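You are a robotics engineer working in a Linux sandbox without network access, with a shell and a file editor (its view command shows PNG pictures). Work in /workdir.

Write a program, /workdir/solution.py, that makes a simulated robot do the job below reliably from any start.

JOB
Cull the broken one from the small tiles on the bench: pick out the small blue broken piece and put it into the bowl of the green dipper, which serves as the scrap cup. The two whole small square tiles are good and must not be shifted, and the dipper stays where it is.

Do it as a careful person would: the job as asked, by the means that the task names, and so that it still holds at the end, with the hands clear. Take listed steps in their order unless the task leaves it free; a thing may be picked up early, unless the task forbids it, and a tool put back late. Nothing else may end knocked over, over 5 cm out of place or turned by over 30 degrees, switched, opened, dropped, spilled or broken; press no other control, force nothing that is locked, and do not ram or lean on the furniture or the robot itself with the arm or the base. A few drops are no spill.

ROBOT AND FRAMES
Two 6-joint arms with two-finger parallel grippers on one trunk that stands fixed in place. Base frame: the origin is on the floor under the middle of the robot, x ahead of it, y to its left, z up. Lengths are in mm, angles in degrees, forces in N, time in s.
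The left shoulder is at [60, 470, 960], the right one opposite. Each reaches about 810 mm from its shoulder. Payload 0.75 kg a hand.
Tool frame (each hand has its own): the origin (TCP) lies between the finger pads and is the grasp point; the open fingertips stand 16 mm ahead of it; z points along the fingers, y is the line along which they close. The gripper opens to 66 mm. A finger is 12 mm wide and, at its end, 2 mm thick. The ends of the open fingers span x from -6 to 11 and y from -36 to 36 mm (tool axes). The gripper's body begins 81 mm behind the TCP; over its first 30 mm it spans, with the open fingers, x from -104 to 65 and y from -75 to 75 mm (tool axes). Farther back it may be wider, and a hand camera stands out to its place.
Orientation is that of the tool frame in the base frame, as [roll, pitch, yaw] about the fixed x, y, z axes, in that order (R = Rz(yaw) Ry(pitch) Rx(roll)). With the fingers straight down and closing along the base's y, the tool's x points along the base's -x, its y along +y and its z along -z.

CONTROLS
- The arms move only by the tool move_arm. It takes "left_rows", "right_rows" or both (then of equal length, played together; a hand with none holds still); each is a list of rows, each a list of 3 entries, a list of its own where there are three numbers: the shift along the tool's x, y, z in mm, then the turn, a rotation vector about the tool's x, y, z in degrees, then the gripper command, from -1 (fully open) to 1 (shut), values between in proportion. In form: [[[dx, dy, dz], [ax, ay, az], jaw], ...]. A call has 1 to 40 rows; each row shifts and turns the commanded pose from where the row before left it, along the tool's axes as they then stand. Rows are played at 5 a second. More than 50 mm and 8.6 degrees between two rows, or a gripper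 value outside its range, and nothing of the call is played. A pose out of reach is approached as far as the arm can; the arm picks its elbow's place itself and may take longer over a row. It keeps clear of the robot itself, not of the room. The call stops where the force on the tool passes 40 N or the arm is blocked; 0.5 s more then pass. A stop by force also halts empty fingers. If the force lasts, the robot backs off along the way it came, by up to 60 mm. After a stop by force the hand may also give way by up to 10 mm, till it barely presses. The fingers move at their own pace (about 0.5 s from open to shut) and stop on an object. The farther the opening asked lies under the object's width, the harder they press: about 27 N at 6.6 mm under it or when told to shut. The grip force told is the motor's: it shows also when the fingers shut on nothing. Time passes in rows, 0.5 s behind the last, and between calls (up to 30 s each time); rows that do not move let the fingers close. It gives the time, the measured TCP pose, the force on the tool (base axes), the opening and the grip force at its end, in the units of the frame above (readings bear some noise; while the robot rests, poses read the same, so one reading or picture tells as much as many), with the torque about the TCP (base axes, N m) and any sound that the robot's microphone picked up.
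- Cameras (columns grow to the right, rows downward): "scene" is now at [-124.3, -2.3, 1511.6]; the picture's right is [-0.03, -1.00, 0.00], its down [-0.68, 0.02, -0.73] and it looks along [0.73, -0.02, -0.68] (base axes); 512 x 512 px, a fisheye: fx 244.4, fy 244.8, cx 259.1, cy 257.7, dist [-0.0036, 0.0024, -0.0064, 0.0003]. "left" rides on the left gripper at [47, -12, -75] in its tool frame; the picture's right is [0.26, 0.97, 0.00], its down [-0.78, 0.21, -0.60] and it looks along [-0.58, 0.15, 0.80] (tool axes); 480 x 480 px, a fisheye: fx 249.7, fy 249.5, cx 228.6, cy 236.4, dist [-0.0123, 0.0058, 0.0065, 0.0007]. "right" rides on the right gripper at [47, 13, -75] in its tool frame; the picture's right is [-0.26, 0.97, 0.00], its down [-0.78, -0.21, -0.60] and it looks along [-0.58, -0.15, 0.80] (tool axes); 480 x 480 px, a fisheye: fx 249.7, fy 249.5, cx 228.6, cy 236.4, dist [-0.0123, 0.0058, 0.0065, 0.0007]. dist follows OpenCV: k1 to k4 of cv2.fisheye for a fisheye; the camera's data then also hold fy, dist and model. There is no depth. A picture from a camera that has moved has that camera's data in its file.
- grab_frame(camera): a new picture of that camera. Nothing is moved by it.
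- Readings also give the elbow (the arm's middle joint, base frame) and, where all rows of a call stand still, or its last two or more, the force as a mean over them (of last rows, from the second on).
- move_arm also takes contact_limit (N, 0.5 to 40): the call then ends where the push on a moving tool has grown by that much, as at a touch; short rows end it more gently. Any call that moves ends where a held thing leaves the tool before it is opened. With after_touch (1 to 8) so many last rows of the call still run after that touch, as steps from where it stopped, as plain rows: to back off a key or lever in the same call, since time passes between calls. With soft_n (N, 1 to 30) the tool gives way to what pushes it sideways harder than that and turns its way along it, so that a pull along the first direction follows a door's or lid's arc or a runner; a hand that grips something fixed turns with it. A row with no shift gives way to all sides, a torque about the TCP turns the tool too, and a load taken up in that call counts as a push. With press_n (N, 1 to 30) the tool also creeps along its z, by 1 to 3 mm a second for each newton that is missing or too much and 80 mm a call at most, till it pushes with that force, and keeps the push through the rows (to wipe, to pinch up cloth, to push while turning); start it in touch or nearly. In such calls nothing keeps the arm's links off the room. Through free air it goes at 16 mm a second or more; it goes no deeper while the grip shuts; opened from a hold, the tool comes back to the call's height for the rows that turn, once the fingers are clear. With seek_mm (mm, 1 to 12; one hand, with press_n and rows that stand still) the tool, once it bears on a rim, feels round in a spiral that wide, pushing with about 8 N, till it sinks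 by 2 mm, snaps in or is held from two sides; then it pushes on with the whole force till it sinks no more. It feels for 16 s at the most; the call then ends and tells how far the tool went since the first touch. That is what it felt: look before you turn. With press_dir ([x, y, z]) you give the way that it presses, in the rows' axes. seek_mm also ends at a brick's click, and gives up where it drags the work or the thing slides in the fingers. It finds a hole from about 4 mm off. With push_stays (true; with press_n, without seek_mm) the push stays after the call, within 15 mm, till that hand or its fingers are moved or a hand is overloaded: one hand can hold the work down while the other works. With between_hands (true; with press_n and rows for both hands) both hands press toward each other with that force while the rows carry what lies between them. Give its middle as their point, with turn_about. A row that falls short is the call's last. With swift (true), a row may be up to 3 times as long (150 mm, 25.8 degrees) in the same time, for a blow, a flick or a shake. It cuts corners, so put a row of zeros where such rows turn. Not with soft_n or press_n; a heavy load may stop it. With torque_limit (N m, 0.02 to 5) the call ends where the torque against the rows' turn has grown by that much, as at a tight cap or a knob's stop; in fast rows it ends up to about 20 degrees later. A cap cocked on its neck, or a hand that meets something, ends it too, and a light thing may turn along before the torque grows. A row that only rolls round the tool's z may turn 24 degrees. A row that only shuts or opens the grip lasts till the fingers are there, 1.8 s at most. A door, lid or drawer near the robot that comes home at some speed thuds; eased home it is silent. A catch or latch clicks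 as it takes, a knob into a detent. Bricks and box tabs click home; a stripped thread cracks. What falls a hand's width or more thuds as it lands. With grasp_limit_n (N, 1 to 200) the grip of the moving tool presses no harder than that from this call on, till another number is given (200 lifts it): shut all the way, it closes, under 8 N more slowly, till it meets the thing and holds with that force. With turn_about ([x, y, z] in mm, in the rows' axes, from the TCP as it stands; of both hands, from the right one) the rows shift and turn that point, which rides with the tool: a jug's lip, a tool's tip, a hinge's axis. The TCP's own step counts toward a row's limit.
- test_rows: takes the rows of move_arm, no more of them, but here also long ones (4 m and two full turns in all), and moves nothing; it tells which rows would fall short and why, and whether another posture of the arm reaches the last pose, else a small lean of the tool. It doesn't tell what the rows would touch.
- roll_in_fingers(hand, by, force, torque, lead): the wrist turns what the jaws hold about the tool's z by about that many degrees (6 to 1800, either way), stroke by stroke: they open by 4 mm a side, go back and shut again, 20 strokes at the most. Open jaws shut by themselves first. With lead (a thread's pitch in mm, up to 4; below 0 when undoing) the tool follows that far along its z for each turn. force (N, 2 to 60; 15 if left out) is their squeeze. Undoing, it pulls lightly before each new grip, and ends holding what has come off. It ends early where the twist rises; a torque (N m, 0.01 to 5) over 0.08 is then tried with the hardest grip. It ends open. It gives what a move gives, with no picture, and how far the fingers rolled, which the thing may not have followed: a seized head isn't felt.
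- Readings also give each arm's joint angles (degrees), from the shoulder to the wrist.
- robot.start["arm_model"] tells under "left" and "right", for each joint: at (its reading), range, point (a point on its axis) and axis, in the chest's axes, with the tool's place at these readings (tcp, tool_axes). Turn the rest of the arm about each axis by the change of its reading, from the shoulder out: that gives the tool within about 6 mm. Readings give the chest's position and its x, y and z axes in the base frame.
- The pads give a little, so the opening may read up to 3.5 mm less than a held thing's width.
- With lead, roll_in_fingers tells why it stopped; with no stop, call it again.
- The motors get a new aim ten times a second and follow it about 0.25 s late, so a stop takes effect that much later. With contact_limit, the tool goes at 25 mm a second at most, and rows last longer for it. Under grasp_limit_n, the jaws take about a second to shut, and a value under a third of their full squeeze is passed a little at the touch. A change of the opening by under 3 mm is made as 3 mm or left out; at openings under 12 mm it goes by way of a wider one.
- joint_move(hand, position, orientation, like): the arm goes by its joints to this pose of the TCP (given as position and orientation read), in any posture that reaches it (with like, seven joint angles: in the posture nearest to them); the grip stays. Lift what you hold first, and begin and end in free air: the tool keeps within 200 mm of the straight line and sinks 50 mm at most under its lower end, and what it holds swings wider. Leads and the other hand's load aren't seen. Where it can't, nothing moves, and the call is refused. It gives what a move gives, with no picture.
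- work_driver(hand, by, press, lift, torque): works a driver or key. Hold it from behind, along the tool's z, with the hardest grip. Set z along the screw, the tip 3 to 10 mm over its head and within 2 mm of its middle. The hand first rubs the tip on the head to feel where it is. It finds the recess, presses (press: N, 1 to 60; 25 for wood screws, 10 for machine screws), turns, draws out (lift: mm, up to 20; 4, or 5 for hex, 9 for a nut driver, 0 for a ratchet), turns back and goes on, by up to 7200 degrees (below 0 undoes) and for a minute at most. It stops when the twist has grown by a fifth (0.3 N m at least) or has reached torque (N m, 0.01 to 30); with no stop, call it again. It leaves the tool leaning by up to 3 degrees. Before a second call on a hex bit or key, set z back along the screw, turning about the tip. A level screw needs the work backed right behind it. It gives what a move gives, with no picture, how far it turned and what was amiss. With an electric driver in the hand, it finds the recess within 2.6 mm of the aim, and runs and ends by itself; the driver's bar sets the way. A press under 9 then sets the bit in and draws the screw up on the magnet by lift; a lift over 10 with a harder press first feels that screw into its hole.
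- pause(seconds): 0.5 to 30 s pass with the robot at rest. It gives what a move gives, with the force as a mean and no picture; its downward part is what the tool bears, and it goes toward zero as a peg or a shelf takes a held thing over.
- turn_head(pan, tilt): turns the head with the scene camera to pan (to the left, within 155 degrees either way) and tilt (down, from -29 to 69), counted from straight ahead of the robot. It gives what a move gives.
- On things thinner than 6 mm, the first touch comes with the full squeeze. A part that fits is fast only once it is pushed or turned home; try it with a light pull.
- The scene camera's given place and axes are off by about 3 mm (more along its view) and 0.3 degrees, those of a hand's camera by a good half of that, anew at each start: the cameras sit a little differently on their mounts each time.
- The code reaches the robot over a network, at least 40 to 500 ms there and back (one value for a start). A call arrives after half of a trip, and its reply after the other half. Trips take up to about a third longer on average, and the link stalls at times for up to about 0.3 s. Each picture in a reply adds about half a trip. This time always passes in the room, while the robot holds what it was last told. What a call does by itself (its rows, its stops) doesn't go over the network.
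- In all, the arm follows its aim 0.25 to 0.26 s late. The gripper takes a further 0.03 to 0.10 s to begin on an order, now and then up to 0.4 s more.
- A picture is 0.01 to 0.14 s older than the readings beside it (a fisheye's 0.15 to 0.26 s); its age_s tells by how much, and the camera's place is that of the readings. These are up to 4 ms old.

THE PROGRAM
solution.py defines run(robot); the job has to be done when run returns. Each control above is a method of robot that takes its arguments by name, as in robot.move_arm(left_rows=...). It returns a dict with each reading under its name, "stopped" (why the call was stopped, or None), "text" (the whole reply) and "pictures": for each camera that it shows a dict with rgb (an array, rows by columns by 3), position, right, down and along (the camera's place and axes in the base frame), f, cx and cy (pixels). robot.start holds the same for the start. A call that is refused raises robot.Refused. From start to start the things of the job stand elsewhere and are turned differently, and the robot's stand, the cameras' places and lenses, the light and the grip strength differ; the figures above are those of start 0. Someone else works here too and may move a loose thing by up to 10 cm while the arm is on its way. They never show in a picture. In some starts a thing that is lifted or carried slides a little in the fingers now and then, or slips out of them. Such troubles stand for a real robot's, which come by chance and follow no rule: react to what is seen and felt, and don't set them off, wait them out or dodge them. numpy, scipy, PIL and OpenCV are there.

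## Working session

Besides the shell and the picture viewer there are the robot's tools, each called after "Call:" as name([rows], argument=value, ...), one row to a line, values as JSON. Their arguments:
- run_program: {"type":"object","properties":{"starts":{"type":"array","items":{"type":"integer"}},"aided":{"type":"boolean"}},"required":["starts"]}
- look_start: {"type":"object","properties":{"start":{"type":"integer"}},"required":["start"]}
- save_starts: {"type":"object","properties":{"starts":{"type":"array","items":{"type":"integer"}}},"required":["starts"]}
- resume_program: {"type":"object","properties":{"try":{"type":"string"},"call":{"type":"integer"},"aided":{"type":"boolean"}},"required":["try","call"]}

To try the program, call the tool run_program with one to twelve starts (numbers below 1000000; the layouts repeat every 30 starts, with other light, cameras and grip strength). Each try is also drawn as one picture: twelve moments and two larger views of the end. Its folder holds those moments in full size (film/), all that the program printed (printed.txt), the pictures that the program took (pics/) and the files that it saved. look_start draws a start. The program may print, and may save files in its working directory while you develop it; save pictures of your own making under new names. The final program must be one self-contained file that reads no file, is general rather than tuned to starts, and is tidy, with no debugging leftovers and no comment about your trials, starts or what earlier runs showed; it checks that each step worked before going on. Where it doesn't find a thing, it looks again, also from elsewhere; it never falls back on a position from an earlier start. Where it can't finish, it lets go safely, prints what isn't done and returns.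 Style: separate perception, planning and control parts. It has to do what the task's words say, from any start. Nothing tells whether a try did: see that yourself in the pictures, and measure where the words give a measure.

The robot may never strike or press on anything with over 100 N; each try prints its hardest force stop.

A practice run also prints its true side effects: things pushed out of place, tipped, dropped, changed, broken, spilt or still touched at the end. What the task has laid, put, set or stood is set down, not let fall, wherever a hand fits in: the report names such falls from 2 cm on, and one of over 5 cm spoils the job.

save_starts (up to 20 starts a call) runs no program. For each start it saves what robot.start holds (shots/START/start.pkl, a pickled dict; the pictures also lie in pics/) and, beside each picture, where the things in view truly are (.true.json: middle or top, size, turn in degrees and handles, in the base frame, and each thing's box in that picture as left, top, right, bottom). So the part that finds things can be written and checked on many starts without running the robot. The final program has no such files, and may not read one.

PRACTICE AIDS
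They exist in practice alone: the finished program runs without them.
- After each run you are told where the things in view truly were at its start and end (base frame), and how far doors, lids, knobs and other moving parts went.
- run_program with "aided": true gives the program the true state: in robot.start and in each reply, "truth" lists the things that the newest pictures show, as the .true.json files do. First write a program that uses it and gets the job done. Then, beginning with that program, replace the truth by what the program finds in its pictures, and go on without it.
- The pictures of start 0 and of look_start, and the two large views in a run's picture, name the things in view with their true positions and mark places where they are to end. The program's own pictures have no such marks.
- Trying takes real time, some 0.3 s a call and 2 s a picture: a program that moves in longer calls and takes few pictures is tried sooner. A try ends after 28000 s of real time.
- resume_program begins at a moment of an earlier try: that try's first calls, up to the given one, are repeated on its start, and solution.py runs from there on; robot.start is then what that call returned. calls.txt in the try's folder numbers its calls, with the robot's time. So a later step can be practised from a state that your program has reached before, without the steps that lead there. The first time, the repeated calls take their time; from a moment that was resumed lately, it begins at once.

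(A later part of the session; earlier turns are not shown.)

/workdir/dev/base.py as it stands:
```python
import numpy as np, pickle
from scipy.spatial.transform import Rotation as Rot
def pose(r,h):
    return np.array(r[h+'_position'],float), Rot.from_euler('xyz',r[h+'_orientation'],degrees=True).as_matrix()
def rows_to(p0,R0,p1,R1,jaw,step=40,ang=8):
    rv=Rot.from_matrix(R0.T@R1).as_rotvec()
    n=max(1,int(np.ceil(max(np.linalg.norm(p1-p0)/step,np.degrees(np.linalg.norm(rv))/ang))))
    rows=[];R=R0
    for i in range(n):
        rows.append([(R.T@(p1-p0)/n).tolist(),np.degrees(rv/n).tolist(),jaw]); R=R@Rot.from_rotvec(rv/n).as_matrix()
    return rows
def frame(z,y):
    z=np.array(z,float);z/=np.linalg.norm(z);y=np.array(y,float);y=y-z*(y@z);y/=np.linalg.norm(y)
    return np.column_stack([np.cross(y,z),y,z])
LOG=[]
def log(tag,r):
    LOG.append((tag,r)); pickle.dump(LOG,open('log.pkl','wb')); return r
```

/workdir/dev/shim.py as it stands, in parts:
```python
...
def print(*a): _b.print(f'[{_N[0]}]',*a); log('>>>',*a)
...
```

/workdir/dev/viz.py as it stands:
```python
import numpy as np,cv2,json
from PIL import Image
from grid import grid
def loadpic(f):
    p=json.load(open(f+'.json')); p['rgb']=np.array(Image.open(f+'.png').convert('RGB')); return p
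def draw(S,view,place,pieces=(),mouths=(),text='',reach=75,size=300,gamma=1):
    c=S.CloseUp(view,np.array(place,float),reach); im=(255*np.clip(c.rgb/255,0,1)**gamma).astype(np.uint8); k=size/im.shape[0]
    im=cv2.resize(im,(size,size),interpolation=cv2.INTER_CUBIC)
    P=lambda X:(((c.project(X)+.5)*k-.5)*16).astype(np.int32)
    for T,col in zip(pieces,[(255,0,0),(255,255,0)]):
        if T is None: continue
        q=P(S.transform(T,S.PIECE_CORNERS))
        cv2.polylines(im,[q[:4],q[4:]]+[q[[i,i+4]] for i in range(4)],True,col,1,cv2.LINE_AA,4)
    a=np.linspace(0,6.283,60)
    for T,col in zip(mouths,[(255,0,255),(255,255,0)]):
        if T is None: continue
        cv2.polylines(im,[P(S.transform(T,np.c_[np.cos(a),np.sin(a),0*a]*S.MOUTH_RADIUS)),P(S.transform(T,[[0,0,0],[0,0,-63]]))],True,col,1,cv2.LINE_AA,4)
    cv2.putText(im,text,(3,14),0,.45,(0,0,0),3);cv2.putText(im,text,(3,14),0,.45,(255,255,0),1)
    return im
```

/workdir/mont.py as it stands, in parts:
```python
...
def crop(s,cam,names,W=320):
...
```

```bash
cd /workdir/dev; cat p3_ctrl.py; cat inject.py; cat shim.py
```

```text
# ----------------------------------------------------------------------------------
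# Control
# ----------------------------------------------------------------------------------

ATTEMPTS = 12
TRIES_WITH_A_GRIP = 3
LEEWAYS = (0, 0, 0.7, 1.4, 2)  # how much more a hand may be off at each try to line it up
SHOULDER_PLAY = np.radians(1.6)  # a rising aim is at least this far ahead before the shoulder follows
CONTACT_TORQUE = 5.6  # N m at the shoulder; its friction alone stays below that


class Setback(Exception):
    """A step did not work; the job is taken up again from how things stand."""


def require(condition, complaint):
    if not condition:
        raise Setback(complaint)


def sure(sighting, quality=0.5):
    return sighting is not None and sighting.quality >= quality


class Arm:
    """One arm: remembers what it was told, reads where it got to."""

    def __init__(self, robot, name, surroundings):
        self.robot, self.name = robot, name
        self.kinematics = Kinematics(robot.start["arm_model"][name], robot.start["chest position"], surroundings)
        self._read(robot.start)
        self.mount = np.linalg.inv(self.pose) @ View(robot.start["pictures"][name]).pose
        self.aim = self.pose.copy()
        self.jaw = -1.0
        self.grip = None
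        self.held = None  # the piece's pose in the tool frame
        self.tries = 0  # to deliver the piece with this grip
        self.way_in = None  # while the hand is in among things: the direction it came in by
        self.opening_in = FULL_OPENING  # and the opening that there is room for
        self.wound_up = False  # a joint has run into its end stop

    def _read(self, reply):
        angles = reply[self.name + "_orientation"]
        self.pose = make_pose(Rotation.from_euler("xyz", angles, degrees=True).as_matrix(),
                              reply[self.name + "_position"])
        self.opening = reply[self.name + "_width"]
        load = reply[self.name + "_force"], reply[self.name + "_moment"]
        self.bears = self.kinematics.shoulder_torque(self.pose, *load) > CONTACT_TORQUE

    def _play(self, rows):
        for first in range(0, len(rows), 40):
            try:
                reply = self.robot.move_arm(**{self.name + "_rows": rows[first:first + 40]})
                self._read(reply)
                trouble = reply["stopped"]
            except self.robot.Refused as refusal:
                trouble = refusal
            if trouble:
                self.aim = self.pose.copy()
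                raise Setback(f"the {self.name} arm was stopped: {trouble}")
        # Rows that the arm could not follow are lost.
        if "out of reach" in reply["text"] or distance(self.aim, self.pose) > 40:
            self.aim = self.pose.copy()
        if "at its end" in reply["text"] and not self.wound_up:
            self.wound_up = True
            raise Setback(f"a joint of the {self.name} arm is at its end")

    def _still(self, count):
        return [[[0, 0, 0], [0, 0, 0], self.jaw]] * count

    def move(self, *goals, pace=30.0):
        """Go through these poses in straight lines, at most pace mm a row, and come to rest."""
        rows = []
        for pose in self.kinematics.path(self.aim, goals, pace):
            step = np.linalg.inv(self.aim) @ pose
            turned = Rotation.from_matrix(step[:3, :3]).as_rotvec(degrees=True)
            rows.append([step[:3, 3].tolist(), turned.tolist(), self.jaw])
            self.aim = pose
        self._play(rows + self._still(1))

    def travel(self, goal, *onward):
        """Go to a pose over whatever is in the way, gently if the piece is held."""
        route = plan_route(self.kinematics, self.aim, goal, self.held)
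        require(route is not None, f"the {self.name} arm has no clear way")
        self.move(*route, *onward, pace=35 if self.held is None else 20)

    def step(self, shift, rotation=(0, 0, 0), pace=10.0):
        """Move by so much. The shoulder's play is taken up first, or the hand would swerve."""
        at, aimed, wanted = map(self.kinematics.elevation, (self.pose, self.aim, nudged(self.aim, shift, rotation)))
        swing = 0
        if abs(wanted - aimed) > SHOULDER_PLAY / 10:
            swing = max(at + SHOULDER_PLAY - aimed, 0) if wanted > aimed else min(at - aimed, 0)
        ready = self.kinematics.swung(self.aim, swing)
        self.move(ready, nudged(ready, shift, rotation), pace=pace)

    def creep(self, goal, tolerance=1.5, tries=4):
        """Go to a nearby pose slowly, allowing for the way the soft joints trail their aim."""
        for _ in range(tries):
            if distance(self.pose, goal) < tolerance:
                break
            self.step((goal - self.pose)[:3, 3], turn_between(self.pose, goal))
            require(not self.bears, f"the {self.name} hand has come up against something")

    def advance(self, goal):
        """Go on in till level with a pose or in touch, in ever shorter steps, the last ones straight."""
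        for _ in range(10):
            rest = (goal - self.pose)[:3, 3]
            if rest @ self.way_in < 1.2 or self.bears:
                break
            self.step(0.6 * rest if rest @ self.way_in > 4 else 2 * self.way_in)

    def set_opening(self, opening):
        self.jaw = float(np.clip(1 - 2 * opening / FULL_OPENING, -1, 1))
        self._play(self._still(3))

    def take(self, grip, piece):
        """Shut the fingers on the piece, which stands at this pose."""
        held = np.linalg.inv(self.pose) @ piece
        self.set_opening(0)
        require(-5 < self.opening - grip.width() < 3, f"the {self.name} hand did not get a proper grip")
        self.grip, self.held, self.tries = grip, grip.seated(held), 0

    def holds(self):
        return self.grip is not None and self.opening > self.grip.width() / 2

    def require_hold(self):
        require(self.holds(), f"the piece slipped out of the {self.name} hand")

    def let_go(self):
        self.grip = self.held = None
        self.set_opening(self.opening_in)

    def look(self):
        view = View(self.robot.grab_frame(camera=self.name)["pictures"][self.name], self.opening, self.held)
        self.pose = view.tool = view.pose @ np.linalg.inv(self.mount)
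        return view

    def check_hold(self):
        """Make sure that the piece is still held, and see how far it has slid."""
        self.require_hold()
        view = self.look()
        seen = track_held_piece(view)
        if sure(seen, 0.68):
            self.held = view.held = np.linalg.inv(view.tool) @ seen.pose
        return view

    def back_out(self):
        if self.way_in is not None:
            way, self.way_in, self.opening_in = self.way_in, None, FULL_OPENING
            self.step(-65 * way, pace=15)

    def park(self):
        parking = self.kinematics.parking_pose()
        if distance(self.pose, parking) > 30:
            self.travel(parking)

    def unwind(self):
        """Get back to the arm's usual posture, well above everything."""
        self.move(raised_to(self.aim, 1160), pace=20)
        parking = self.kinematics.parking_pose()
        angles = Rotation.from_matrix(parking[:3, :3]).as_euler("xyz", degrees=True)
        try:
            self._read(self.robot.joint_move(
                hand=self.name, position=parking[:3, 3].tolist(), orientation=angles.tolist(),
                like=list(self.robot.start[self.name + "_joint angles"])))
        except self.robot.Refused as refusal:
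            raise Setback(f"the {self.name} arm could not be unwound: {refusal}") from None
        self.aim, self.wound_up = self.pose.copy(), False

    def withdraw(self):
        """Get clear of everything and out of the head's sight; a held piece stays over the bench."""
        if not self.holds() and (self.grip is not None or self.opening < self.opening_in - 3):
            self.let_go()
        self.back_out()
        if self.wound_up:
            self.unwind()
        if self.holds():
            self.move(raised_to(self.aim, TRAVEL_Z + 50), pace=20)
        else:
            self.park()


class Approach:
    """An open hand on its way to a grip on the piece, which it follows with its camera."""

    def __init__(self, arm, grip, piece, track):
        self.arm, self.grip, self.piece, self.track = arm, grip, piece, track
        arm.set_opening(grip.opening())

    def goal(self, gap):
        tool = self.piece @ self.grip.pose
        # Turning the wrist shifts the reading errors, so small turns are left out.
        if np.degrees(np.linalg.norm(turn_between(tool, self.arm.pose))) < (5 if self.grip.by_faces else 2.5):
            tool[:3, :3] = self.arm.pose[:3, :3]
        return backed_off(tool, gap)

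    def is_within(self, gap, tolerance):
        """Look again, and tell whether the tool is as near as this to its goal, along its own axes."""
        seen = self.track(self.arm.look(), self.piece)
        require(sure(seen) and distance(seen.pose, self.piece) < 30, "the piece is no longer where it was")
        self.piece = seen.pose
        miss = transform(np.linalg.inv(self.goal(gap)), self.arm.pose[:3, 3])
        log('      gap', gap, 'miss', miss.round(1))  # DEV
        return (np.abs(miss) < tolerance).all()

    def line_up(self, *gaps):
        """Stop at each of these gaps from the grip, and correct till the fingers are in line."""
        for gap in gaps:
            for leeway in LEEWAYS:
                self.arm.way_in, self.arm.opening_in = self.goal(gap)[:3, 2], self.grip.opening()
                self.arm.creep(self.goal(gap))
                if self.is_within(gap, np.add((3.5, 3, 3.5), (gap / 12, gap / 12, gap / 4)) + leeway):
                    break
            else:
                raise Setback(f"the {self.arm.name} hand could not be lined up with the piece")

    def come_down(self):
        """Near what the piece rests on the fingers only go straight in; a miss is put right from higher up."""
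        for leeway in LEEWAYS[1:]:
            self.line_up(25, 12)
            self.arm.advance(self.goal(0))
            if self.is_within(0, np.add((6, 6, 3), leeway)) and not self.arm.bears:
                return
            self.arm.step(-25 * self.arm.way_in)
        raise Setback(f"the {self.arm.name} hand did not come down beside the piece")

    def take(self):
        self.arm.take(self.grip, self.piece)


class Job:
    """The steps of the job, each of which checks its own result."""

    def __init__(self, robot):
        self.robot = robot
        self.surroundings = Surroundings()
        self.arms = [Arm(robot, name, self.surroundings) for name in ("right", "left")]
        self.bowl = None
        self.lifted = False  # the piece has been off the tiles
        self.takings = {}  # for each arm, the face grips with which it reaches into the bowl

    def other(self, arm):
        return self.arms[arm is self.arms[0]]

    def holder(self):
        return next((arm for arm in self.arms if arm.holds()), None)

    def movable_arms(self):
        """The arms that may move about: while one holds the piece over the bench, only that one."""
        return self.arms if self.holder() is None else [self.holder()]

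    def withdraw(self):
        for arm in sorted(self.arms, key=Arm.holds):
            arm.withdraw()

    def overviews(self):
        """Pictures of the bench: from the head first, then from the hands."""
        for pan, tilt in ((0, 45), (-25, 55), (25, 35)):
            self.robot.turn_head(pan=pan, tilt=tilt)
            yield View(self.robot.grab_frame(camera="scene")["pictures"]["scene"])
        for arm in self.movable_arms():
            self.other(arm).park()
            for viewpoint in plan_overviews(arm.kinematics):
                arm.travel(viewpoint)
                yield arm.look()

    def search(self, spot, name):
        """The first place that is spotted in the overviews."""
        place = next((place for place in map(spot, self.overviews()) if place is not None), None)
        require(place is not None, f"the {name} is not seen")
        return place

    def survey_bowl(self):
        """Measure the bowl from two sides with a hand's camera; tells whether the piece is in it."""
        upright = make_pose(position=self.search(spot_bowl, "dipper"))
        known = self.bowl if self.bowl is not None and distance(self.bowl, upright) < 30 else upright
        self.surroundings.place_dipper(known)
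        _, viewpoints, arm = cheapest((*plan_bowl_views(arm.kinematics, known), arm)
                                      for arm in self.movable_arms())
        self.other(arm).park()
        views = []
        for viewpoint in viewpoints:
            arm.travel(viewpoint)
            views.append(arm.look())
        seen = find_bowl(views, upright, 25, 22)
        require(sure(seen), "the bowl's mouth cannot be made out")
        self.bowl = seen.pose
        self.surroundings.place_dipper(self.bowl)
        return self.lifted and self.holder() is None and any(piece_in_bowl(view, self.bowl) for view in views)

    def spots_piece_elsewhere(self):
        """Whether the head, with the hands out of its sight, spots the piece away from the bowl."""
        self.withdraw()
        place = spot_piece(next(self.overviews()), 0.1)
        return place is not None and np.linalg.norm((place - self.bowl[:3, 3])[:2]) > 2 * MOUTH_RADIUS

    def track_bowl(self, view, quality):
        """Follow the bowl's place as this hand sees it; its tilt stays as surveyed."""
        seen = find_bowl([view], self.bowl, 12, 2.5)
        require(sure(seen, quality) and distance(seen.pose, self.bowl) < 40, "the bowl is no longer where it was")
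        self.bowl = make_pose(self.bowl[:3, :3], seen.pose[:3, 3])

    def view_piece(self, arm, place):
        """The pose of the piece that was spotted at a place, from near by."""
        self.other(arm).park()
        for look in range(3):
            arm.travel(plan_viewpoint(arm.kinematics, place, look)[1])
            view = arm.look()
            seen = find_resting_piece(view, place)
            if sure(seen, 0.7 - 0.05 * look) and np.linalg.norm((seen.pose[:3, 3] - place)[:2]) < 45:
                return seen.pose
            place = spot_piece(view)
            require(place is not None, "the piece is no longer where it was spotted")
        raise Setback("the piece could not be made out from near by")

    def picking(self, arm, piece):
        """The cost of this arm's lifting the piece, with what follows from it, the grip and the arm."""
        cost, grip = plan_pick(arm.kinematics, piece)
        lowering_arm = arm if grip.by_faces else self.other(arm)
        return cost + (0 if self.takings[lowering_arm] else DETOUR_COST), grip, arm

    def pick(self):
        """Find the piece and lift it with the arm that suits best."""
        self.withdraw()
        place = self.search(spot_piece, "piece")
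        viewer = min(self.arms, key=lambda arm: plan_viewpoint(arm.kinematics, place)[0])
        piece = self.view_piece(viewer, place)
        _, grip, arm = cheapest(self.picking(arm, piece) for arm in self.arms)
        if arm is not viewer:
            piece = self.view_piece(arm, piece[:3, 3])
            _, grip = plan_pick(arm.kinematics, piece)
        tool = piece @ grip.pose
        require(arm.kinematics.posture(tool)[0] > 0, "the piece is out of reach")
        require(min(arm.kinematics.room(tool)) > -2 * BODY_ROOM, "there is no room for the hand at the piece")
        require(not lies_in_bowl(piece, self.bowl), "the piece seems to be in the bowl already")
        if np.degrees(np.linalg.norm(turn_between(tool, arm.pose))) > 45:
            arm.travel(backed_off(tool, 80))
        approach = Approach(arm, grip, piece, track_resting_piece)
        approach.line_up(45)
        approach.come_down()
        approach.take()
        arm.way_in, self.lifted = -UP, True
        arm.step((-8, 0, 55), pace=20)
        arm.way_in = None
        arm.require_hold()

    def lay_down(self, arm):
        """Leave the held piece on a clear spot of the bench."""
        picker = next((each for each in self.arms if self.takings.get(self.other(each))), arm)
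        tool = plan_laying_down(arm.kinematics, picker.kinematics, arm.held, arm.grip)
        arm.travel(nudged(tool, UP * 40))
        arm.way_in, arm.opening_in = tool[:3, 2], arm.grip.opening()
        arm.advance(tool)
        arm.let_go()
        arm.withdraw()

    def hand_over(self, giver):
        taker = self.other(giver)
        giving, grip = plan_handover(giver.kinematics, taker.kinematics, giver.held, self.takings[taker])
        giver.travel(nudged(giving, UP * 15))
        giver.creep(giving, tolerance=6)
        giver.check_hold()
        piece = giver.pose @ giver.held
        above = piece[:3, 2] * np.sign(piece[2, 2])
        viewpoint = nudged(backed_off(piece @ grip.pose, 85), above * 40)
        taker.travel(backed_off(viewpoint, 60), viewpoint)
        taker.way_in = viewpoint[:3, 2]
        seen = track_piece(taker.look(), piece, 15, 5)
        require(sure(seen), "the taking hand does not see the piece")
        approach = Approach(taker, grip, seen.pose, lambda view, piece: track_piece(view, piece, 5, 3))
        approach.line_up(60, 30, 0)
        approach.take()
        taker.way_in, giver.way_in, giver.opening_in = None, giver.pose[:3, 2], FULL_OPENING
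        giver.let_go()
        giver.withdraw()

    def lowering(self, arm, *earlier):
        plan = plan_lowering(arm.kinematics, self.bowl, arm.held, arm.grip.width(), *earlier)
        require(plan is not None, "there is no way into the bowl")
        log('      plan', round(plan.depth, 1), round(plan.parameters[3], 1), np.round(arm.kinematics.posture(plan.tool)), np.round(arm.kinematics.room(plan.tool)))  # DEV
        return plan

    def set_in_bowl(self, arm, plan):
        arm.travel(plan.short_of(95))
        self.track_bowl(arm.check_hold(), 0.25)
        plan = self.lowering(arm, plan)
        arm.way_in, arm.opening_in = plan.way, arm.grip.width() + RELEASE_PLAY
        arm.move(plan.short_of(85), pace=20)
        for gap in (70, 45, 20):
            for leeway in LEEWAYS:
                arm.creep(plan.short_of(gap), tries=3)
                self.track_bowl(arm.check_hold(), 0.3)
                plan = self.lowering(arm, plan, arm.pose[:3, :3])
                miss = arm.pose[:3, 3] - plan.short_of(gap)[:3, 3]
                log('      gap', gap, 'miss', (miss @ arm.pose[:3, :3]).round(1))  # DEV
                if np.linalg.norm(np.cross(miss, plan.way)) < 3.5 + leeway:
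                    break
            else:
                raise Setback("the piece could not be lined up with the bowl")
        arm.advance(plan.tool)
        find_bowl([arm.look()], self.bowl, 12, 2.5)  # DEV
        arm.let_go()
        arm.back_out()
        arm.set_opening(FULL_OPENING)
        view = arm.look()
        self.track_bowl(view, 0.3)
        require(piece_in_bowl(view, self.bowl), "the piece is not seen in the bowl")

    def deliver(self):
        """Get the held piece into the bowl, or else lay it down for a better grip."""
        arm = self.holder()
        arm.check_hold()
        arm.tries += 1
        if arm.tries <= TRIES_WITH_A_GRIP:
            if not arm.grip.by_faces and self.takings[self.other(arm)] and leaves_room_for_taker(arm.held):
                self.hand_over(arm)
                arm = self.other(arm)
            plan = arm.grip.by_faces and plan_lowering(arm.kinematics, self.bowl, arm.held, arm.grip.width())
            if plan and plan.depth > 0 and plan.room > 3:
                self.set_in_bowl(arm, plan)
                return
        self.lay_down(arm)
        raise Setback("the piece had to be laid down, to be taken another way")

    def attempt(self):
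        """Do what is left of the job."""
        self.withdraw()
        if self.surroundings.tiles is None:
            self.surroundings.place_tiles(self.search(spot_tiles, "stack of tiles"))
        if self.survey_bowl() and not self.spots_piece_elsewhere():
            return
        self.takings = dict(zip(self.arms, plan_takings([arm.kinematics for arm in self.arms], self.bowl)))
        require(any(self.takings.values()), "neither arm reaches into the bowl")
        if self.holder() is None:
            self.pick()
        self.deliver()
        require(not self.spots_piece_elsewhere(), "the piece is seen outside the bowl")

    def clear_hands(self):
        """Leave the piece on the bench if it is still held, and park both arms."""
        self.withdraw()
        if self.holder() is not None:
            self.lay_down(self.holder())


def succeeds(step, tries):
    for _ in range(tries):
        try:
            step()
            return True
        except Setback as setback:
            print(f"Setback: {setback}.")
    return False


def run(robot):
    job = Job(robot)
    done = succeeds(job.attempt, ATTEMPTS)
    if not succeeds(job.clear_hands, 3):
        print("Not done: the hands could not be brought clear.")
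    print("The broken piece lies in the dipper's bowl." if done
          else "Not done: the broken piece is not in the dipper's bowl.")

# ---- fault injection (development only) ----
_MODES='@MODES@'
_S={'mode':None,'done':False,'arm':None}
def _once(m):
    if _S['mode']==m and not _S['done']:
        _S['done']=True; print('INJECT',m); return True
def _drop(arm):
    arm._play([[[0,0,0],[0,0,0],-.9]]*3); arm._play(arm._still(3))
_play0=Arm._play
def _play(s,rows):
    if _S['arm'] is s and len(rows)>10:
        _S['arm']=None; k=int(len(rows)*_S['at'])
        if _S['mode'] in 'BD':
            rows=[[d,a,-.9 if k<=i<k+3 else j] for i,(d,a,j) in enumerate(rows)]
        else:
            s.robot.move_arm(**{s.name+'_rows':s._still(4)},grasp_limit_n=1); _play0(s,rows)
            s._read(s.robot.move_arm(**{s.name+'_rows':s._still(4)},grasp_limit_n=200)); return
    _play0(s,rows)
Arm._play=_play
_ho=Job.hand_over
def _hand_over(s,g):
    if _once('A'): _drop(g)
    if _once('B') or _once('H'): _S['arm']=g
    _ho(s,g)
    if _once('C'): _drop(s.other(g))
    if _once('D') or _once('I'): _S['arm']=s.other(g)
    if _once('E'): s.bowl=nudged(s.bowl,_S['d']*(55+45*_S['at']))
    if _once('F'): s.bowl=nudged(s.bowl,_S['d']*(15+35*_S['at']))
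Job.hand_over=_hand_over
_cd=Approach.come_down
def _come_down(s):
    if _once('G'): s.piece=nudged(s.piece,_S['d']*(10+25*_S['at']))
    _cd(s)
Approach.come_down=_come_down
_run2=run
def run(robot):
    r=np.random.default_rng(int(robot.start['pictures']['scene']['rgb'].sum()))
    a=r.uniform(1.6,4.7); _S.update(mode=_MODES[r.integers(len(_MODES))],at=r.uniform(.3,.9),d=np.array([np.cos(a),np.sin(a),0]))
    _run2(robot)


# ---- development shim ----
import pickle as _pk, traceback as _tb
from PIL import Image as _Im
_DEV=open('dev.txt','w')
import builtins as _b
def log(*a): _b.print(*a,file=_DEV,flush=True)
def print(*a): _b.print(f'[{_N[0]}]',*a); log('>>>',*a)
_LOG=[]; _IMS=[]; _N=[0]; _FITS=[]
def _draw(view,place,pieces=(),mouths=(),text='',reach=75,size=300):
    c=CloseUp(view,np.array(place,float),reach); im=(255*np.clip(c.rgb/255,0,1)**.85).astype(np.uint8); k=size/im.shape[0]
    im=cv2.resize(im,(size,size),interpolation=cv2.INTER_CUBIC)
    P=lambda X:(((c.project(X)+.5)*k-.5)*16).astype(np.int32)
    for T,col in zip(pieces,[(255,0,0),(255,255,0)]):
        if T is None: continue
        q=P(transform(T,PIECE_CORNERS))
        cv2.polylines(im,[q[:4],q[4:]]+[q[[i,i+4]] for i in range(4)],True,col,1,cv2.LINE_AA,4)
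    a=np.linspace(0,6.283,60)
    for T,col in zip(mouths,[(255,0,255),(255,255,0)]):
        if T is None: continue
        cv2.polylines(im,[P(transform(T,np.c_[np.cos(a),np.sin(a),0*a]*MOUTH_RADIUS)),P(transform(T,[[0,0,0],[0,0,-63]]))],True,col,1,cv2.LINE_AA,4)
    cv2.putText(im,text,(3,14),0,.45,(0,0,0),3);cv2.putText(im,text,(3,14),0,.45,(255,255,0),1)
    return im
def _wrap(name,kind):
    f=globals()[name]
    def g(view,*a):
        if name=='track_held_piece': g0=view.held; guess=view.tool@g0
        else: g0=guess=a[0]
        r=f(view,*a); a=a[1:]
        if name=='find_bowl':
            for v in view[:-1]:
                _FITS.append((name,v.tag,g0,a,r and r.pose,-1)); _IMS.append(_draw(v,guess[:3,3],mouths=[r and r.pose],text=v.tag,reach=70))
            view=view[-1]
            if r: log('        tilt %.0f to %.0f'%(np.degrees(np.arccos(r.pose[2,2])),np.degrees(np.arctan2(r.pose[1,2],r.pose[0,2]))))
        pl=guess if guess.ndim==1 else guess[:3,3]
        T=None if r is None else r.pose; q=-1 if r is None else r.quality
        _FITS.append((name,view.tag,g0,a,T,q))
        log(f'   [{view.tag}] {name} q={q:.2f}',None if T is None else (T[:3,3].round(1),(T[:3,3]-pl).round(1)),'' if T is None or guess.ndim==1 else np.degrees(turn_between(guess,T)).round(1))
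        _IMS.append(_draw(view,pl if T is None else T[:3,3],**{kind:[T]},text=f'{view.tag} {name[:10]} {q:.2f}',reach=55 if kind=='pieces' else 70))
        return r
    globals()[name]=g
_wrap('find_resting_piece','pieces');_wrap('track_resting_piece','pieces');_wrap('track_held_piece','pieces');_wrap('track_piece','pieces');_wrap('find_bowl','mouths')
_vi=View.__init__
def _vinit(s,p,*a,**k): _vi(s,p,*a,**k); s.tag=p.get('tag','?')
View.__init__=_vinit
def _tq(r,h):
    p=np.array(r[h+'_position'])-(60,470 if h=='left' else -470,960)
    return (np.cross(p,r[h+'_force'])/1000+r[h+'_moment'])@unit(np.cross(p,UP))
class _Spy:
    def __init__(s,r): s._r=r; s.start=r.start; s.Refused=r.Refused
    def __getattr__(s,n):
        f=getattr(s._r,n)
        def g(**k):
            r=f(**k); _N[0]+=1
            for c,p in r.get('pictures',{}).items(): p['tag']=f'{_N[0]}{c[0]}'
            _LOG.append((n,k,r))
            for t in r.get('truth',[]) if n=='grab_frame' else []:
                if t['name'] in('green dipper','broken tile piece'): log('        TRUE',t['name'][:6],t['centre'],t.get('yaw'),t.get('tilt'))
            if n=='move_arm':
                for h in('left','right'):
                    if h+'_rows' in k: log(f' {_N[0]} t={r["clock"]} {h} n={len(k[h+"_rows"])}',r[h+'_position'],'F',r[h+'_force'],'w',r[h+'_width'],r[h+'_finger_force'],'T%.1f'%_tq(r,h),'q',np.round(r[h+'_joint angles']).astype(int)[[0,1,3,4,5,6]],r['stopped'] or '',[l for l in r['text'].split('\n') if 'reach' in l or 'clear' in l] or '',{a:b for a,b in r.items() if 'sound' in a or 'heard' in a} or '')
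            return r
        return g
_run=run
def run(robot):
    try: _run(_Spy(robot))
    except Exception: print(_tb.format_exc()); raise
    finally:
        _pk.dump((robot.start,_LOG,_FITS),open('log.pkl','wb'))
        if _IMS:
            ims=_IMS+[np.zeros_like(_IMS[0])]*(-len(_IMS)%6)
            _Im.fromarray(np.vstack([np.hstack(ims[i:i+6]) for i in range(0,len(ims),6)])).save('fits.png')

def _wrap2(name):
    f=globals()[name]
    def g(view,*a):
        r=f(view,*a); log(f'   [{view.tag}] {name}',None if r is None else r.round()); return r
    globals()[name]=g
_wrap2('spot_tiles');_wrap2('spot_piece');_wrap2('spot_bowl')
```

```bash
cd /workdir/runs; ls | awk -F_ '{print $1}' | uniq -c; cat 015_start195/printed.txt; grep -n "blue" 015_start195/dev.txt | tail; tail -30 015_start195/dev.txt; cat ../dev/replay.py; diff ../dev/p1_perc.bak15 ../dev/p1_perc.py
```

```text
      1 003
      1 004
      1 005
      1 006
      2 007
      8 008
      6 009
     12 010
     12 013
     12 014
     12 015
      1 016
      1 017
      1 018
     12 019
[58] INJECT C
[61] Setback: the piece slipped out of the left hand.
[96] Setback: the right arm was stopped: stopped in row 3 (right hand): the force on the tool passed its limit at 40 N (the readings are from after the stop); the commanded pose is now the measured one.
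[132] Setback: the right arm was stopped: stopped in row 3 (right hand): the force on the tool passed its limit at 40 N (the readings are from after the stop); the commanded pose is now the measured one.
[168] Setback: the right arm was stopped: stopped in row 3 (right hand): the force on the tool passed its limit at 40 N (the readings are from after the stop); the commanded pose is now the measured one.
[203] Setback: the right arm was stopped: stopped in row 1 (right hand): the force on the tool passed its limit at 40 N (the readings are from after the stop); the commanded pose is now the measured one.
[245] Setback: the right arm was stopped: stopped in row 3 (right hand): the force on the tool passed its limit at 40 N (the readings are from after the stop); the commanded pose is now the measured one.
[386] The broken piece lies in the dipper's bowl.
122:      blue 0
163:      blue 0
164:      blue 0
205:      blue 0
206:      blue 0
248:      blue 0
249:      blue 0
298:      blue 0
299:      blue 0
472:      blue 475
 369 t=686.4 right n=3 [455.4, 7.2, 956.7] F [5.6, 6.4, -2.8] w 17.0 21.7 q [  50   44   44    1   71 -118]   
 370 t=687.6 right n=3 [454.4, 6.6, 960.5] F [-10.6, -11.8, -9.0] w 17.0 21.9 q [  50   44   44    1   72 -118]   
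   [371r] track_held_piece q=0.84 (array([454.8,  12.5, 937.8]), array([-0. ,  0.3, -0.5])) [ 0.4 -0.2 -0.3]
        tilt 22 to 78
   [371r] find_bowl q=0.42 (array([449.4,  15.1, 929.4]), array([-7.4,  3.5,  1.1])) [-1.4 -1.3  0.6]
      plan 6.3 9.5 [  23.    0.   71. -117.] [ 21. 135.]
      gap 20 miss [5.7 1.4 4.7]
 372 t=689.3 right n=3 [451.4, 8.8, 961.4] F [19.4, 22.1, 3.7] w 17.0 21.9 q [  51   44   44    1   73 -118]   
 373 t=690.5 right n=3 [449.6, 9.0, 961.7] F [22.0, 27.0, 3.1] w 17.0 22.2 q [  51   44   44    0   73 -117]   
 374 t=691.7 right n=3 [447.8, 8.3, 964.2] F [21.3, 24.9, 3.0] w 17.0 22.3 q [  51   43   44    0   73 -117]   
   [375r] track_held_piece q=0.84 (array([448.3,  14.4, 941.3]), array([ 0.1,  0.2, -0.2])) [ 0.2  0.  -0.3]
        tilt 22 to 80
   [375r] find_bowl q=0.46 (array([451.1,  12.6, 930.5]), array([ 1.7, -2.5,  1.1])) [-2.1 -2.1  1. ]
      plan 6.1 9.5 [  22.    0.   72. -117.] [ 24. 137.]
      gap 20 miss [-2.8 -2.1  2.1]
 376 t=694.0 right n=5 [451.3, 12.9, 966.1] F [4.2, 6.5, 3.0] w 17.0 22.5 q [  51   43   44    0   71 -117]   
 377 t=695.6 right n=5 [454.7, 11.8, 951.5] F [-21.9, -25.4, -8.1] w 17.0 21.6 q [  51   45   43    0   72 -118]   
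 378 t=696.8 right n=3 [455.0, 12.3, 948.4] F [-16.0, -19.9, -4.9] w 17.0 22.0 q [  51   46   42    0   72 -118]   
        tilt 21 to 75
   [379r] find_bowl q=0.29 (array([444.4,  17.8, 933. ]), array([-6.7,  5.2,  2.5])) [-0.5 -0.5  0.2]
 380 t=698.4 right n=3 [454.7, 12.9, 948.4] F [-10.9, -13.6, -1.4] w 25.1 0.1 q [  51   46   42    0   73 -118]   
 381 t=700.8 right n=9 [439.3, -9.0, 997.6] F [-2.1, -0.9, -9.0] w 25.1 0.0 q [  50   41   42    1   81 -118]   
 382 t=702.2 right n=3 [440.0, -8.2, 1002.9] F [21.8, 26.9, 7.3] w 66.0 0.2 q [  50   40   42    1   80 -118]   
        tilt 15 to 74
   [383r] find_bowl q=0.79 (array([450.2, -15.1, 925.7]), array([ -0.8, -27.7,  -4.8])) [ 5.8 -1.9  0. ]
      blue 475
 384 t=710.0 right n=35 [280.5, -269.8, 1139.6] F [7.8, 7.1, 5.1] w 66.0 0.0 q [ 42 -10  86   0 104  42]   
      peak 0.234
   [386s] spot_piece [454. -14. 891.]
>>> The broken piece lies in the dipper's bowl.
import S,pickle,numpy as np,sys,time
from base import pose
from viz import draw,grid
np.set_printoptions(suppress=True,precision=1,linewidth=200)
def views(run):
    st,L,F=pickle.load(open(f'{run}/log.pkl','rb')); last=st; V={}
    M={h:np.linalg.inv(S.make_pose(*pose(st,h)[::-1]))@S.View(st['pictures'][h]).pose for h in('left','right')}
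    def mk(p,c,w):
        v=S.View(p,w); v.tool=v.pose@np.linalg.inv(M[c]); return v
    for i,(n,k,r) in enumerate(L):
        if n=='grab_frame':
            for c,p in r['pictures'].items():
                if c=='scene': V[p['tag']]=lambda p=p:S.View(p)
                else: V[p['tag']]=lambda p=p,c=c,w=last[c+'_width']:mk(p,c,w)
        elif 'left_position' in r: last=r
    return V,F
376c376
<     return likelier(fitter.fit([guess], Doubt((4, 1.5, 4), (1, 5, 1), axes)),
---
>     seen = likelier(fitter.fit([guess], Doubt((4, 1.5, 4), (1, 5, 1), axes)),
377a378,382
>     if seen is not None:
>         # It cannot have slid upwards, so a fit that lies higher has taken it to be too near.
>         sight, rise = unit(seen.pose[:3, 3] - view.origin), max(seen.pose[2, 3] - guess[2, 3], 0)
>         seen.pose = nudged(seen.pose, sight * min(rise, 10) / max(-sight[2], 0.8))
>     return seen
```

```bash
cd /workdir/runs; ls 015_start195 015_start195/film; cat ../dev/t18.py; sed -n 296,345p 015_start195/dev.txt | cut -c1-170
```

```text
015_start195:
calls.txt
dev.txt
film
film.png
fits.png
log.pkl
pics
printed.txt
solution.py

015_start195/film:
00_0s.png
01_30s.png
02_68s.png
03_111s.png
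04_148s.png
05_213s.png
06_306s.png
07_387s.png
08_490s.png
09_554s.png
10_649s.png
11_711s.png
from replay import *
import cv2
ims=[]
for spec in sys.argv[1:]:
    run,*tags=spec.split(',')
    V,F=views('../runs/'+run)
    for t in tags:
        v=V[t](); im=np.clip(v.rgb,0,255).astype(np.uint8)
        if t[-1]=='s': im=im[176:336,190:350]
        im=cv2.resize(im,(400,400),interpolation=cv2.INTER_CUBIC); cv2.putText(im,run[4:]+' '+t,(5,20),0,.6,(255,0,0),2); ims.append(im)
grid(ims,4,'../v.png')
        tilt 21 to 73
   [253l] find_bowl q=1.00 (array([459.3,  14.8, 923.7]), array([-5.7,  2.4,  3.7])) [-19.8   6.    0. ]
      blue 0
      blue 0
 254 t=520.2 right n=3 [281.3, -270.9, 1138.5] F [0.9, 1.1, 0.8] w 65.8 0.0 q [ 42 -10  86   0 104  42]   
 255 t=524.2 left n=17 [286.5, 264.7, 1131.8] F [10.8, -11.0, 8.3] w 51.5 0.2 q [ 42  -8  85   0 105  41]   
      peak 0.133
   [257s] spot_piece [ 512. -100.  891.]
 258 t=530.4 right n=21 [494.9, -113.4, 985.6] F [4.6, 4.1, 8.0] w 65.8 0.1 q [ 39  31  60   0  72 -52]   
   [259r] find_resting_piece q=0.50 (array([ 525.6, -110.7,  857.9]), array([ 13.6, -10.7, -33.1])) 
      peak 0.106
   [259r] spot_piece [ 514. -114.  891.]
 260 t=538.3 right n=23 [496.8, -127.0, 966.2] F [14.6, 12.1, 2.8] w 65.8 0.0 q [38 32 63  0 71 39]   
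   [261r] find_resting_piece q=0.80 (array([ 528.1, -106.2,  860.8]), array([ 14.1,   7.8, -30.2])) 
 262 t=549.6 right n=40 [499.7, -109.3, 966.4] F [5.0, 4.4, 6.8] w 65.8 0.1 q [  42   36   55   -9   76 -142]   
 263 t=550.8 right n=3 [499.6, -109.2, 965.1] F [2.8, 1.8, 5.7] w 51.8 0.0 q [  42   36   56   -9   76 -142]   
 264 t=553.0 right n=8 [506.8, -107.0, 926.7] F [2.1, 3.2, 6.1] w 51.8 0.1 q [  42   38   59   -9   70 -141]   
 265 t=554.2 right n=3 [507.4, -108.6, 920.7] F [-6.6, -5.8, 1.1] w 51.8 0.0 q [  42   39   59   -9   70 -141]   
 266 t=555.4 right n=3 [507.0, -109.4, 920.4] F [0.1, 0.3, 3.3] w 51.8 0.1 q [  42   39   59   -9   70 -141]   
 267 t=556.6 right n=3 [507.8, -109.2, 920.5] F [-7.0, -6.0, -0.7] w 51.8 0.1 q [  42   39   59   -9   70 -141]   
   [268r] track_resting_piece q=0.69 (array([ 546.7, -108.1,  879.1]), array([18.7, -1.9, 18.3])) [ 0.6 -7.3  3. ]
      gap 45 miss [-15.8  -6.3  13.4]
 269 t=558.8 right n=5 [519.1, -113.8, 922.9] F [20.4, 19.5, -0.2] w 51.8 0.2 q [  42   37   64  -13   63 -142]   
 270 t=560.4 right n=5 [518.6, -113.5, 935.0] F [6.6, 5.1, -5.4] w 51.8 0.0 q [  42   36   64  -14   64 -142]   
 271 t=561.6 right n=3 [518.5, -112.9, 938.3] F [-2.2, -1.1, -9.1] w 51.8 0.1 q [  42   36   63  -14   64 -142]   
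   [272r] track_resting_piece q=0.78 (array([ 545.5, -108.3,  879.3]), array([-1.2, -0.2,  0.2])) [-2.5 16.6 -0.3]
      gap 45 miss [-17.5  -1.    4.7]
 273 t=563.9 right n=5 [524.9, -116.8, 964.9] F [-27.7, -20.4, -8.2] w 51.8 0.1 q [  38   49   32   -3   93 -150]   
 274 t=565.6 right n=6 [525.3, -117.4, 940.5] F [-28.0, -21.6, -7.1] w 51.8 0.0 q [  38   52   31   -3   94 -150]   
 275 t=567.1 right n=4 [525.5, -117.4, 940.6] F [-24.7, -18.8, -6.9] w 51.8 0.0 q [  38   52   31   -3   94 -150]   
 276 t=568.5 right n=4 [525.6, -117.4, 940.6] F [-7.7, -5.9, 0.6] w 51.8 0.1 q [  38   52   31   -3   94 -150]   
   [277r] track_resting_piece q=0.73 (array([ 548.8, -106.7,  879.8]), array([3.3, 1.6, 0.5])) [  4.5 -12.7  -0.9]
      gap 45 miss [0.5 3.3 0.8]
 278 t=570.8 right n=5 [531.6, -114.9, 901.4] F [23.8, 18.8, -0.1] w 51.8 0.0 q [  40   42   58   -8   66 -145]   
 279 t=572.4 right n=5 [531.4, -111.5, 921.3] F [18.6, 15.3, 0.3] w 51.8 0.1 q [  40   40   58   -9   66 -145]   
   [280r] track_resting_piece q=0.81 (array([ 546.3, -107.2,  877.8]), array([-2.5, -0.4, -2. ])) [ 2.   4.4 -0.4]
      gap 25 miss [ 0.7 -3.2  0.3]
 281 t=574.3 right n=4 [531.9, -111.8, 929.4] F [-20.4, -15.3, -4.3] w 51.8 0.0 q [  38   40   56   -3   68 -147]   
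 282 t=575.9 right n=5 [534.9, -111.5, 909.2] F [-22.6, -17.8, -3.8] w 51.8 0.1 q [  38   43   55   -3   68 -147]   
   [283r] track_resting_piece q=0.64 (array([ 550.9, -108. ,  881.3]), array([ 4.6, -0.9,  3.5])) [-2.4  0.1 -1.6]
      gap 12 miss [-4.3 -1.6  1.9]
 284 t=577.9 right n=3 [538.5, -111.0, 904.0] F [-22.1, -15.7, -2.5] w 51.8 0.0 q [  38   44   54   -3   68 -147]   
 285 t=579.1 right n=3 [541.6, -109.8, 901.1] F [-24.5, -17.2, -3.6] w 51.8 0.1 q [  38   45   52   -3   68 -147]   
   [286r] track_resting_piece q=0.69 (array([ 550.4, -106.2,  875. ]), array([-0.5,  1.9, -6.3])) [ 2.2 -0.  -0.2]
      gap 0 miss [ 2.2 -1.  -6.4]
 287 t=581.5 right n=6 [532.3, -117.1, 918.6] F [-1.5, -0.8, -9.5] w 51.8 0.0 q [  38   43   52   -3   73 -148]   
 288 t=582.7 right n=3 [537.4, -110.5, 940.7] F [-21.2, -17.6, -6.7] w 51.8 0.0 q [  38   43   48   -3   75 -148]   
 289 t=584.3 right n=5 [537.5, -109.3, 927.7] F [-0.9, -0.9, 4.3] w 51.8 0.1 q [  38   45   47   -3   75 -148]   
 290 t=585.7 right n=4 [535.2, -110.9, 914.7] F [-22.9, -19.1, -4.5] w 51.8 0.0 q [  38   46   47   -3   76 -147]   
 291 t=586.9 right n=3 [537.0, -109.8, 914.8] F [4.6, 4.7, 2.0] w 51.8 0.0 q [  38   46   47   -3   75 -147]   
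```

```bash
cd /workdir/runs; python3 -c "
from PIL import Image
im=Image.open('015_start195/fits.png'); print(im.size)
im.crop((0,im.size[1]-1800,1800,im.size[1])).save('/workdir/v.png')"
```

```text
(1800, 4200)
```

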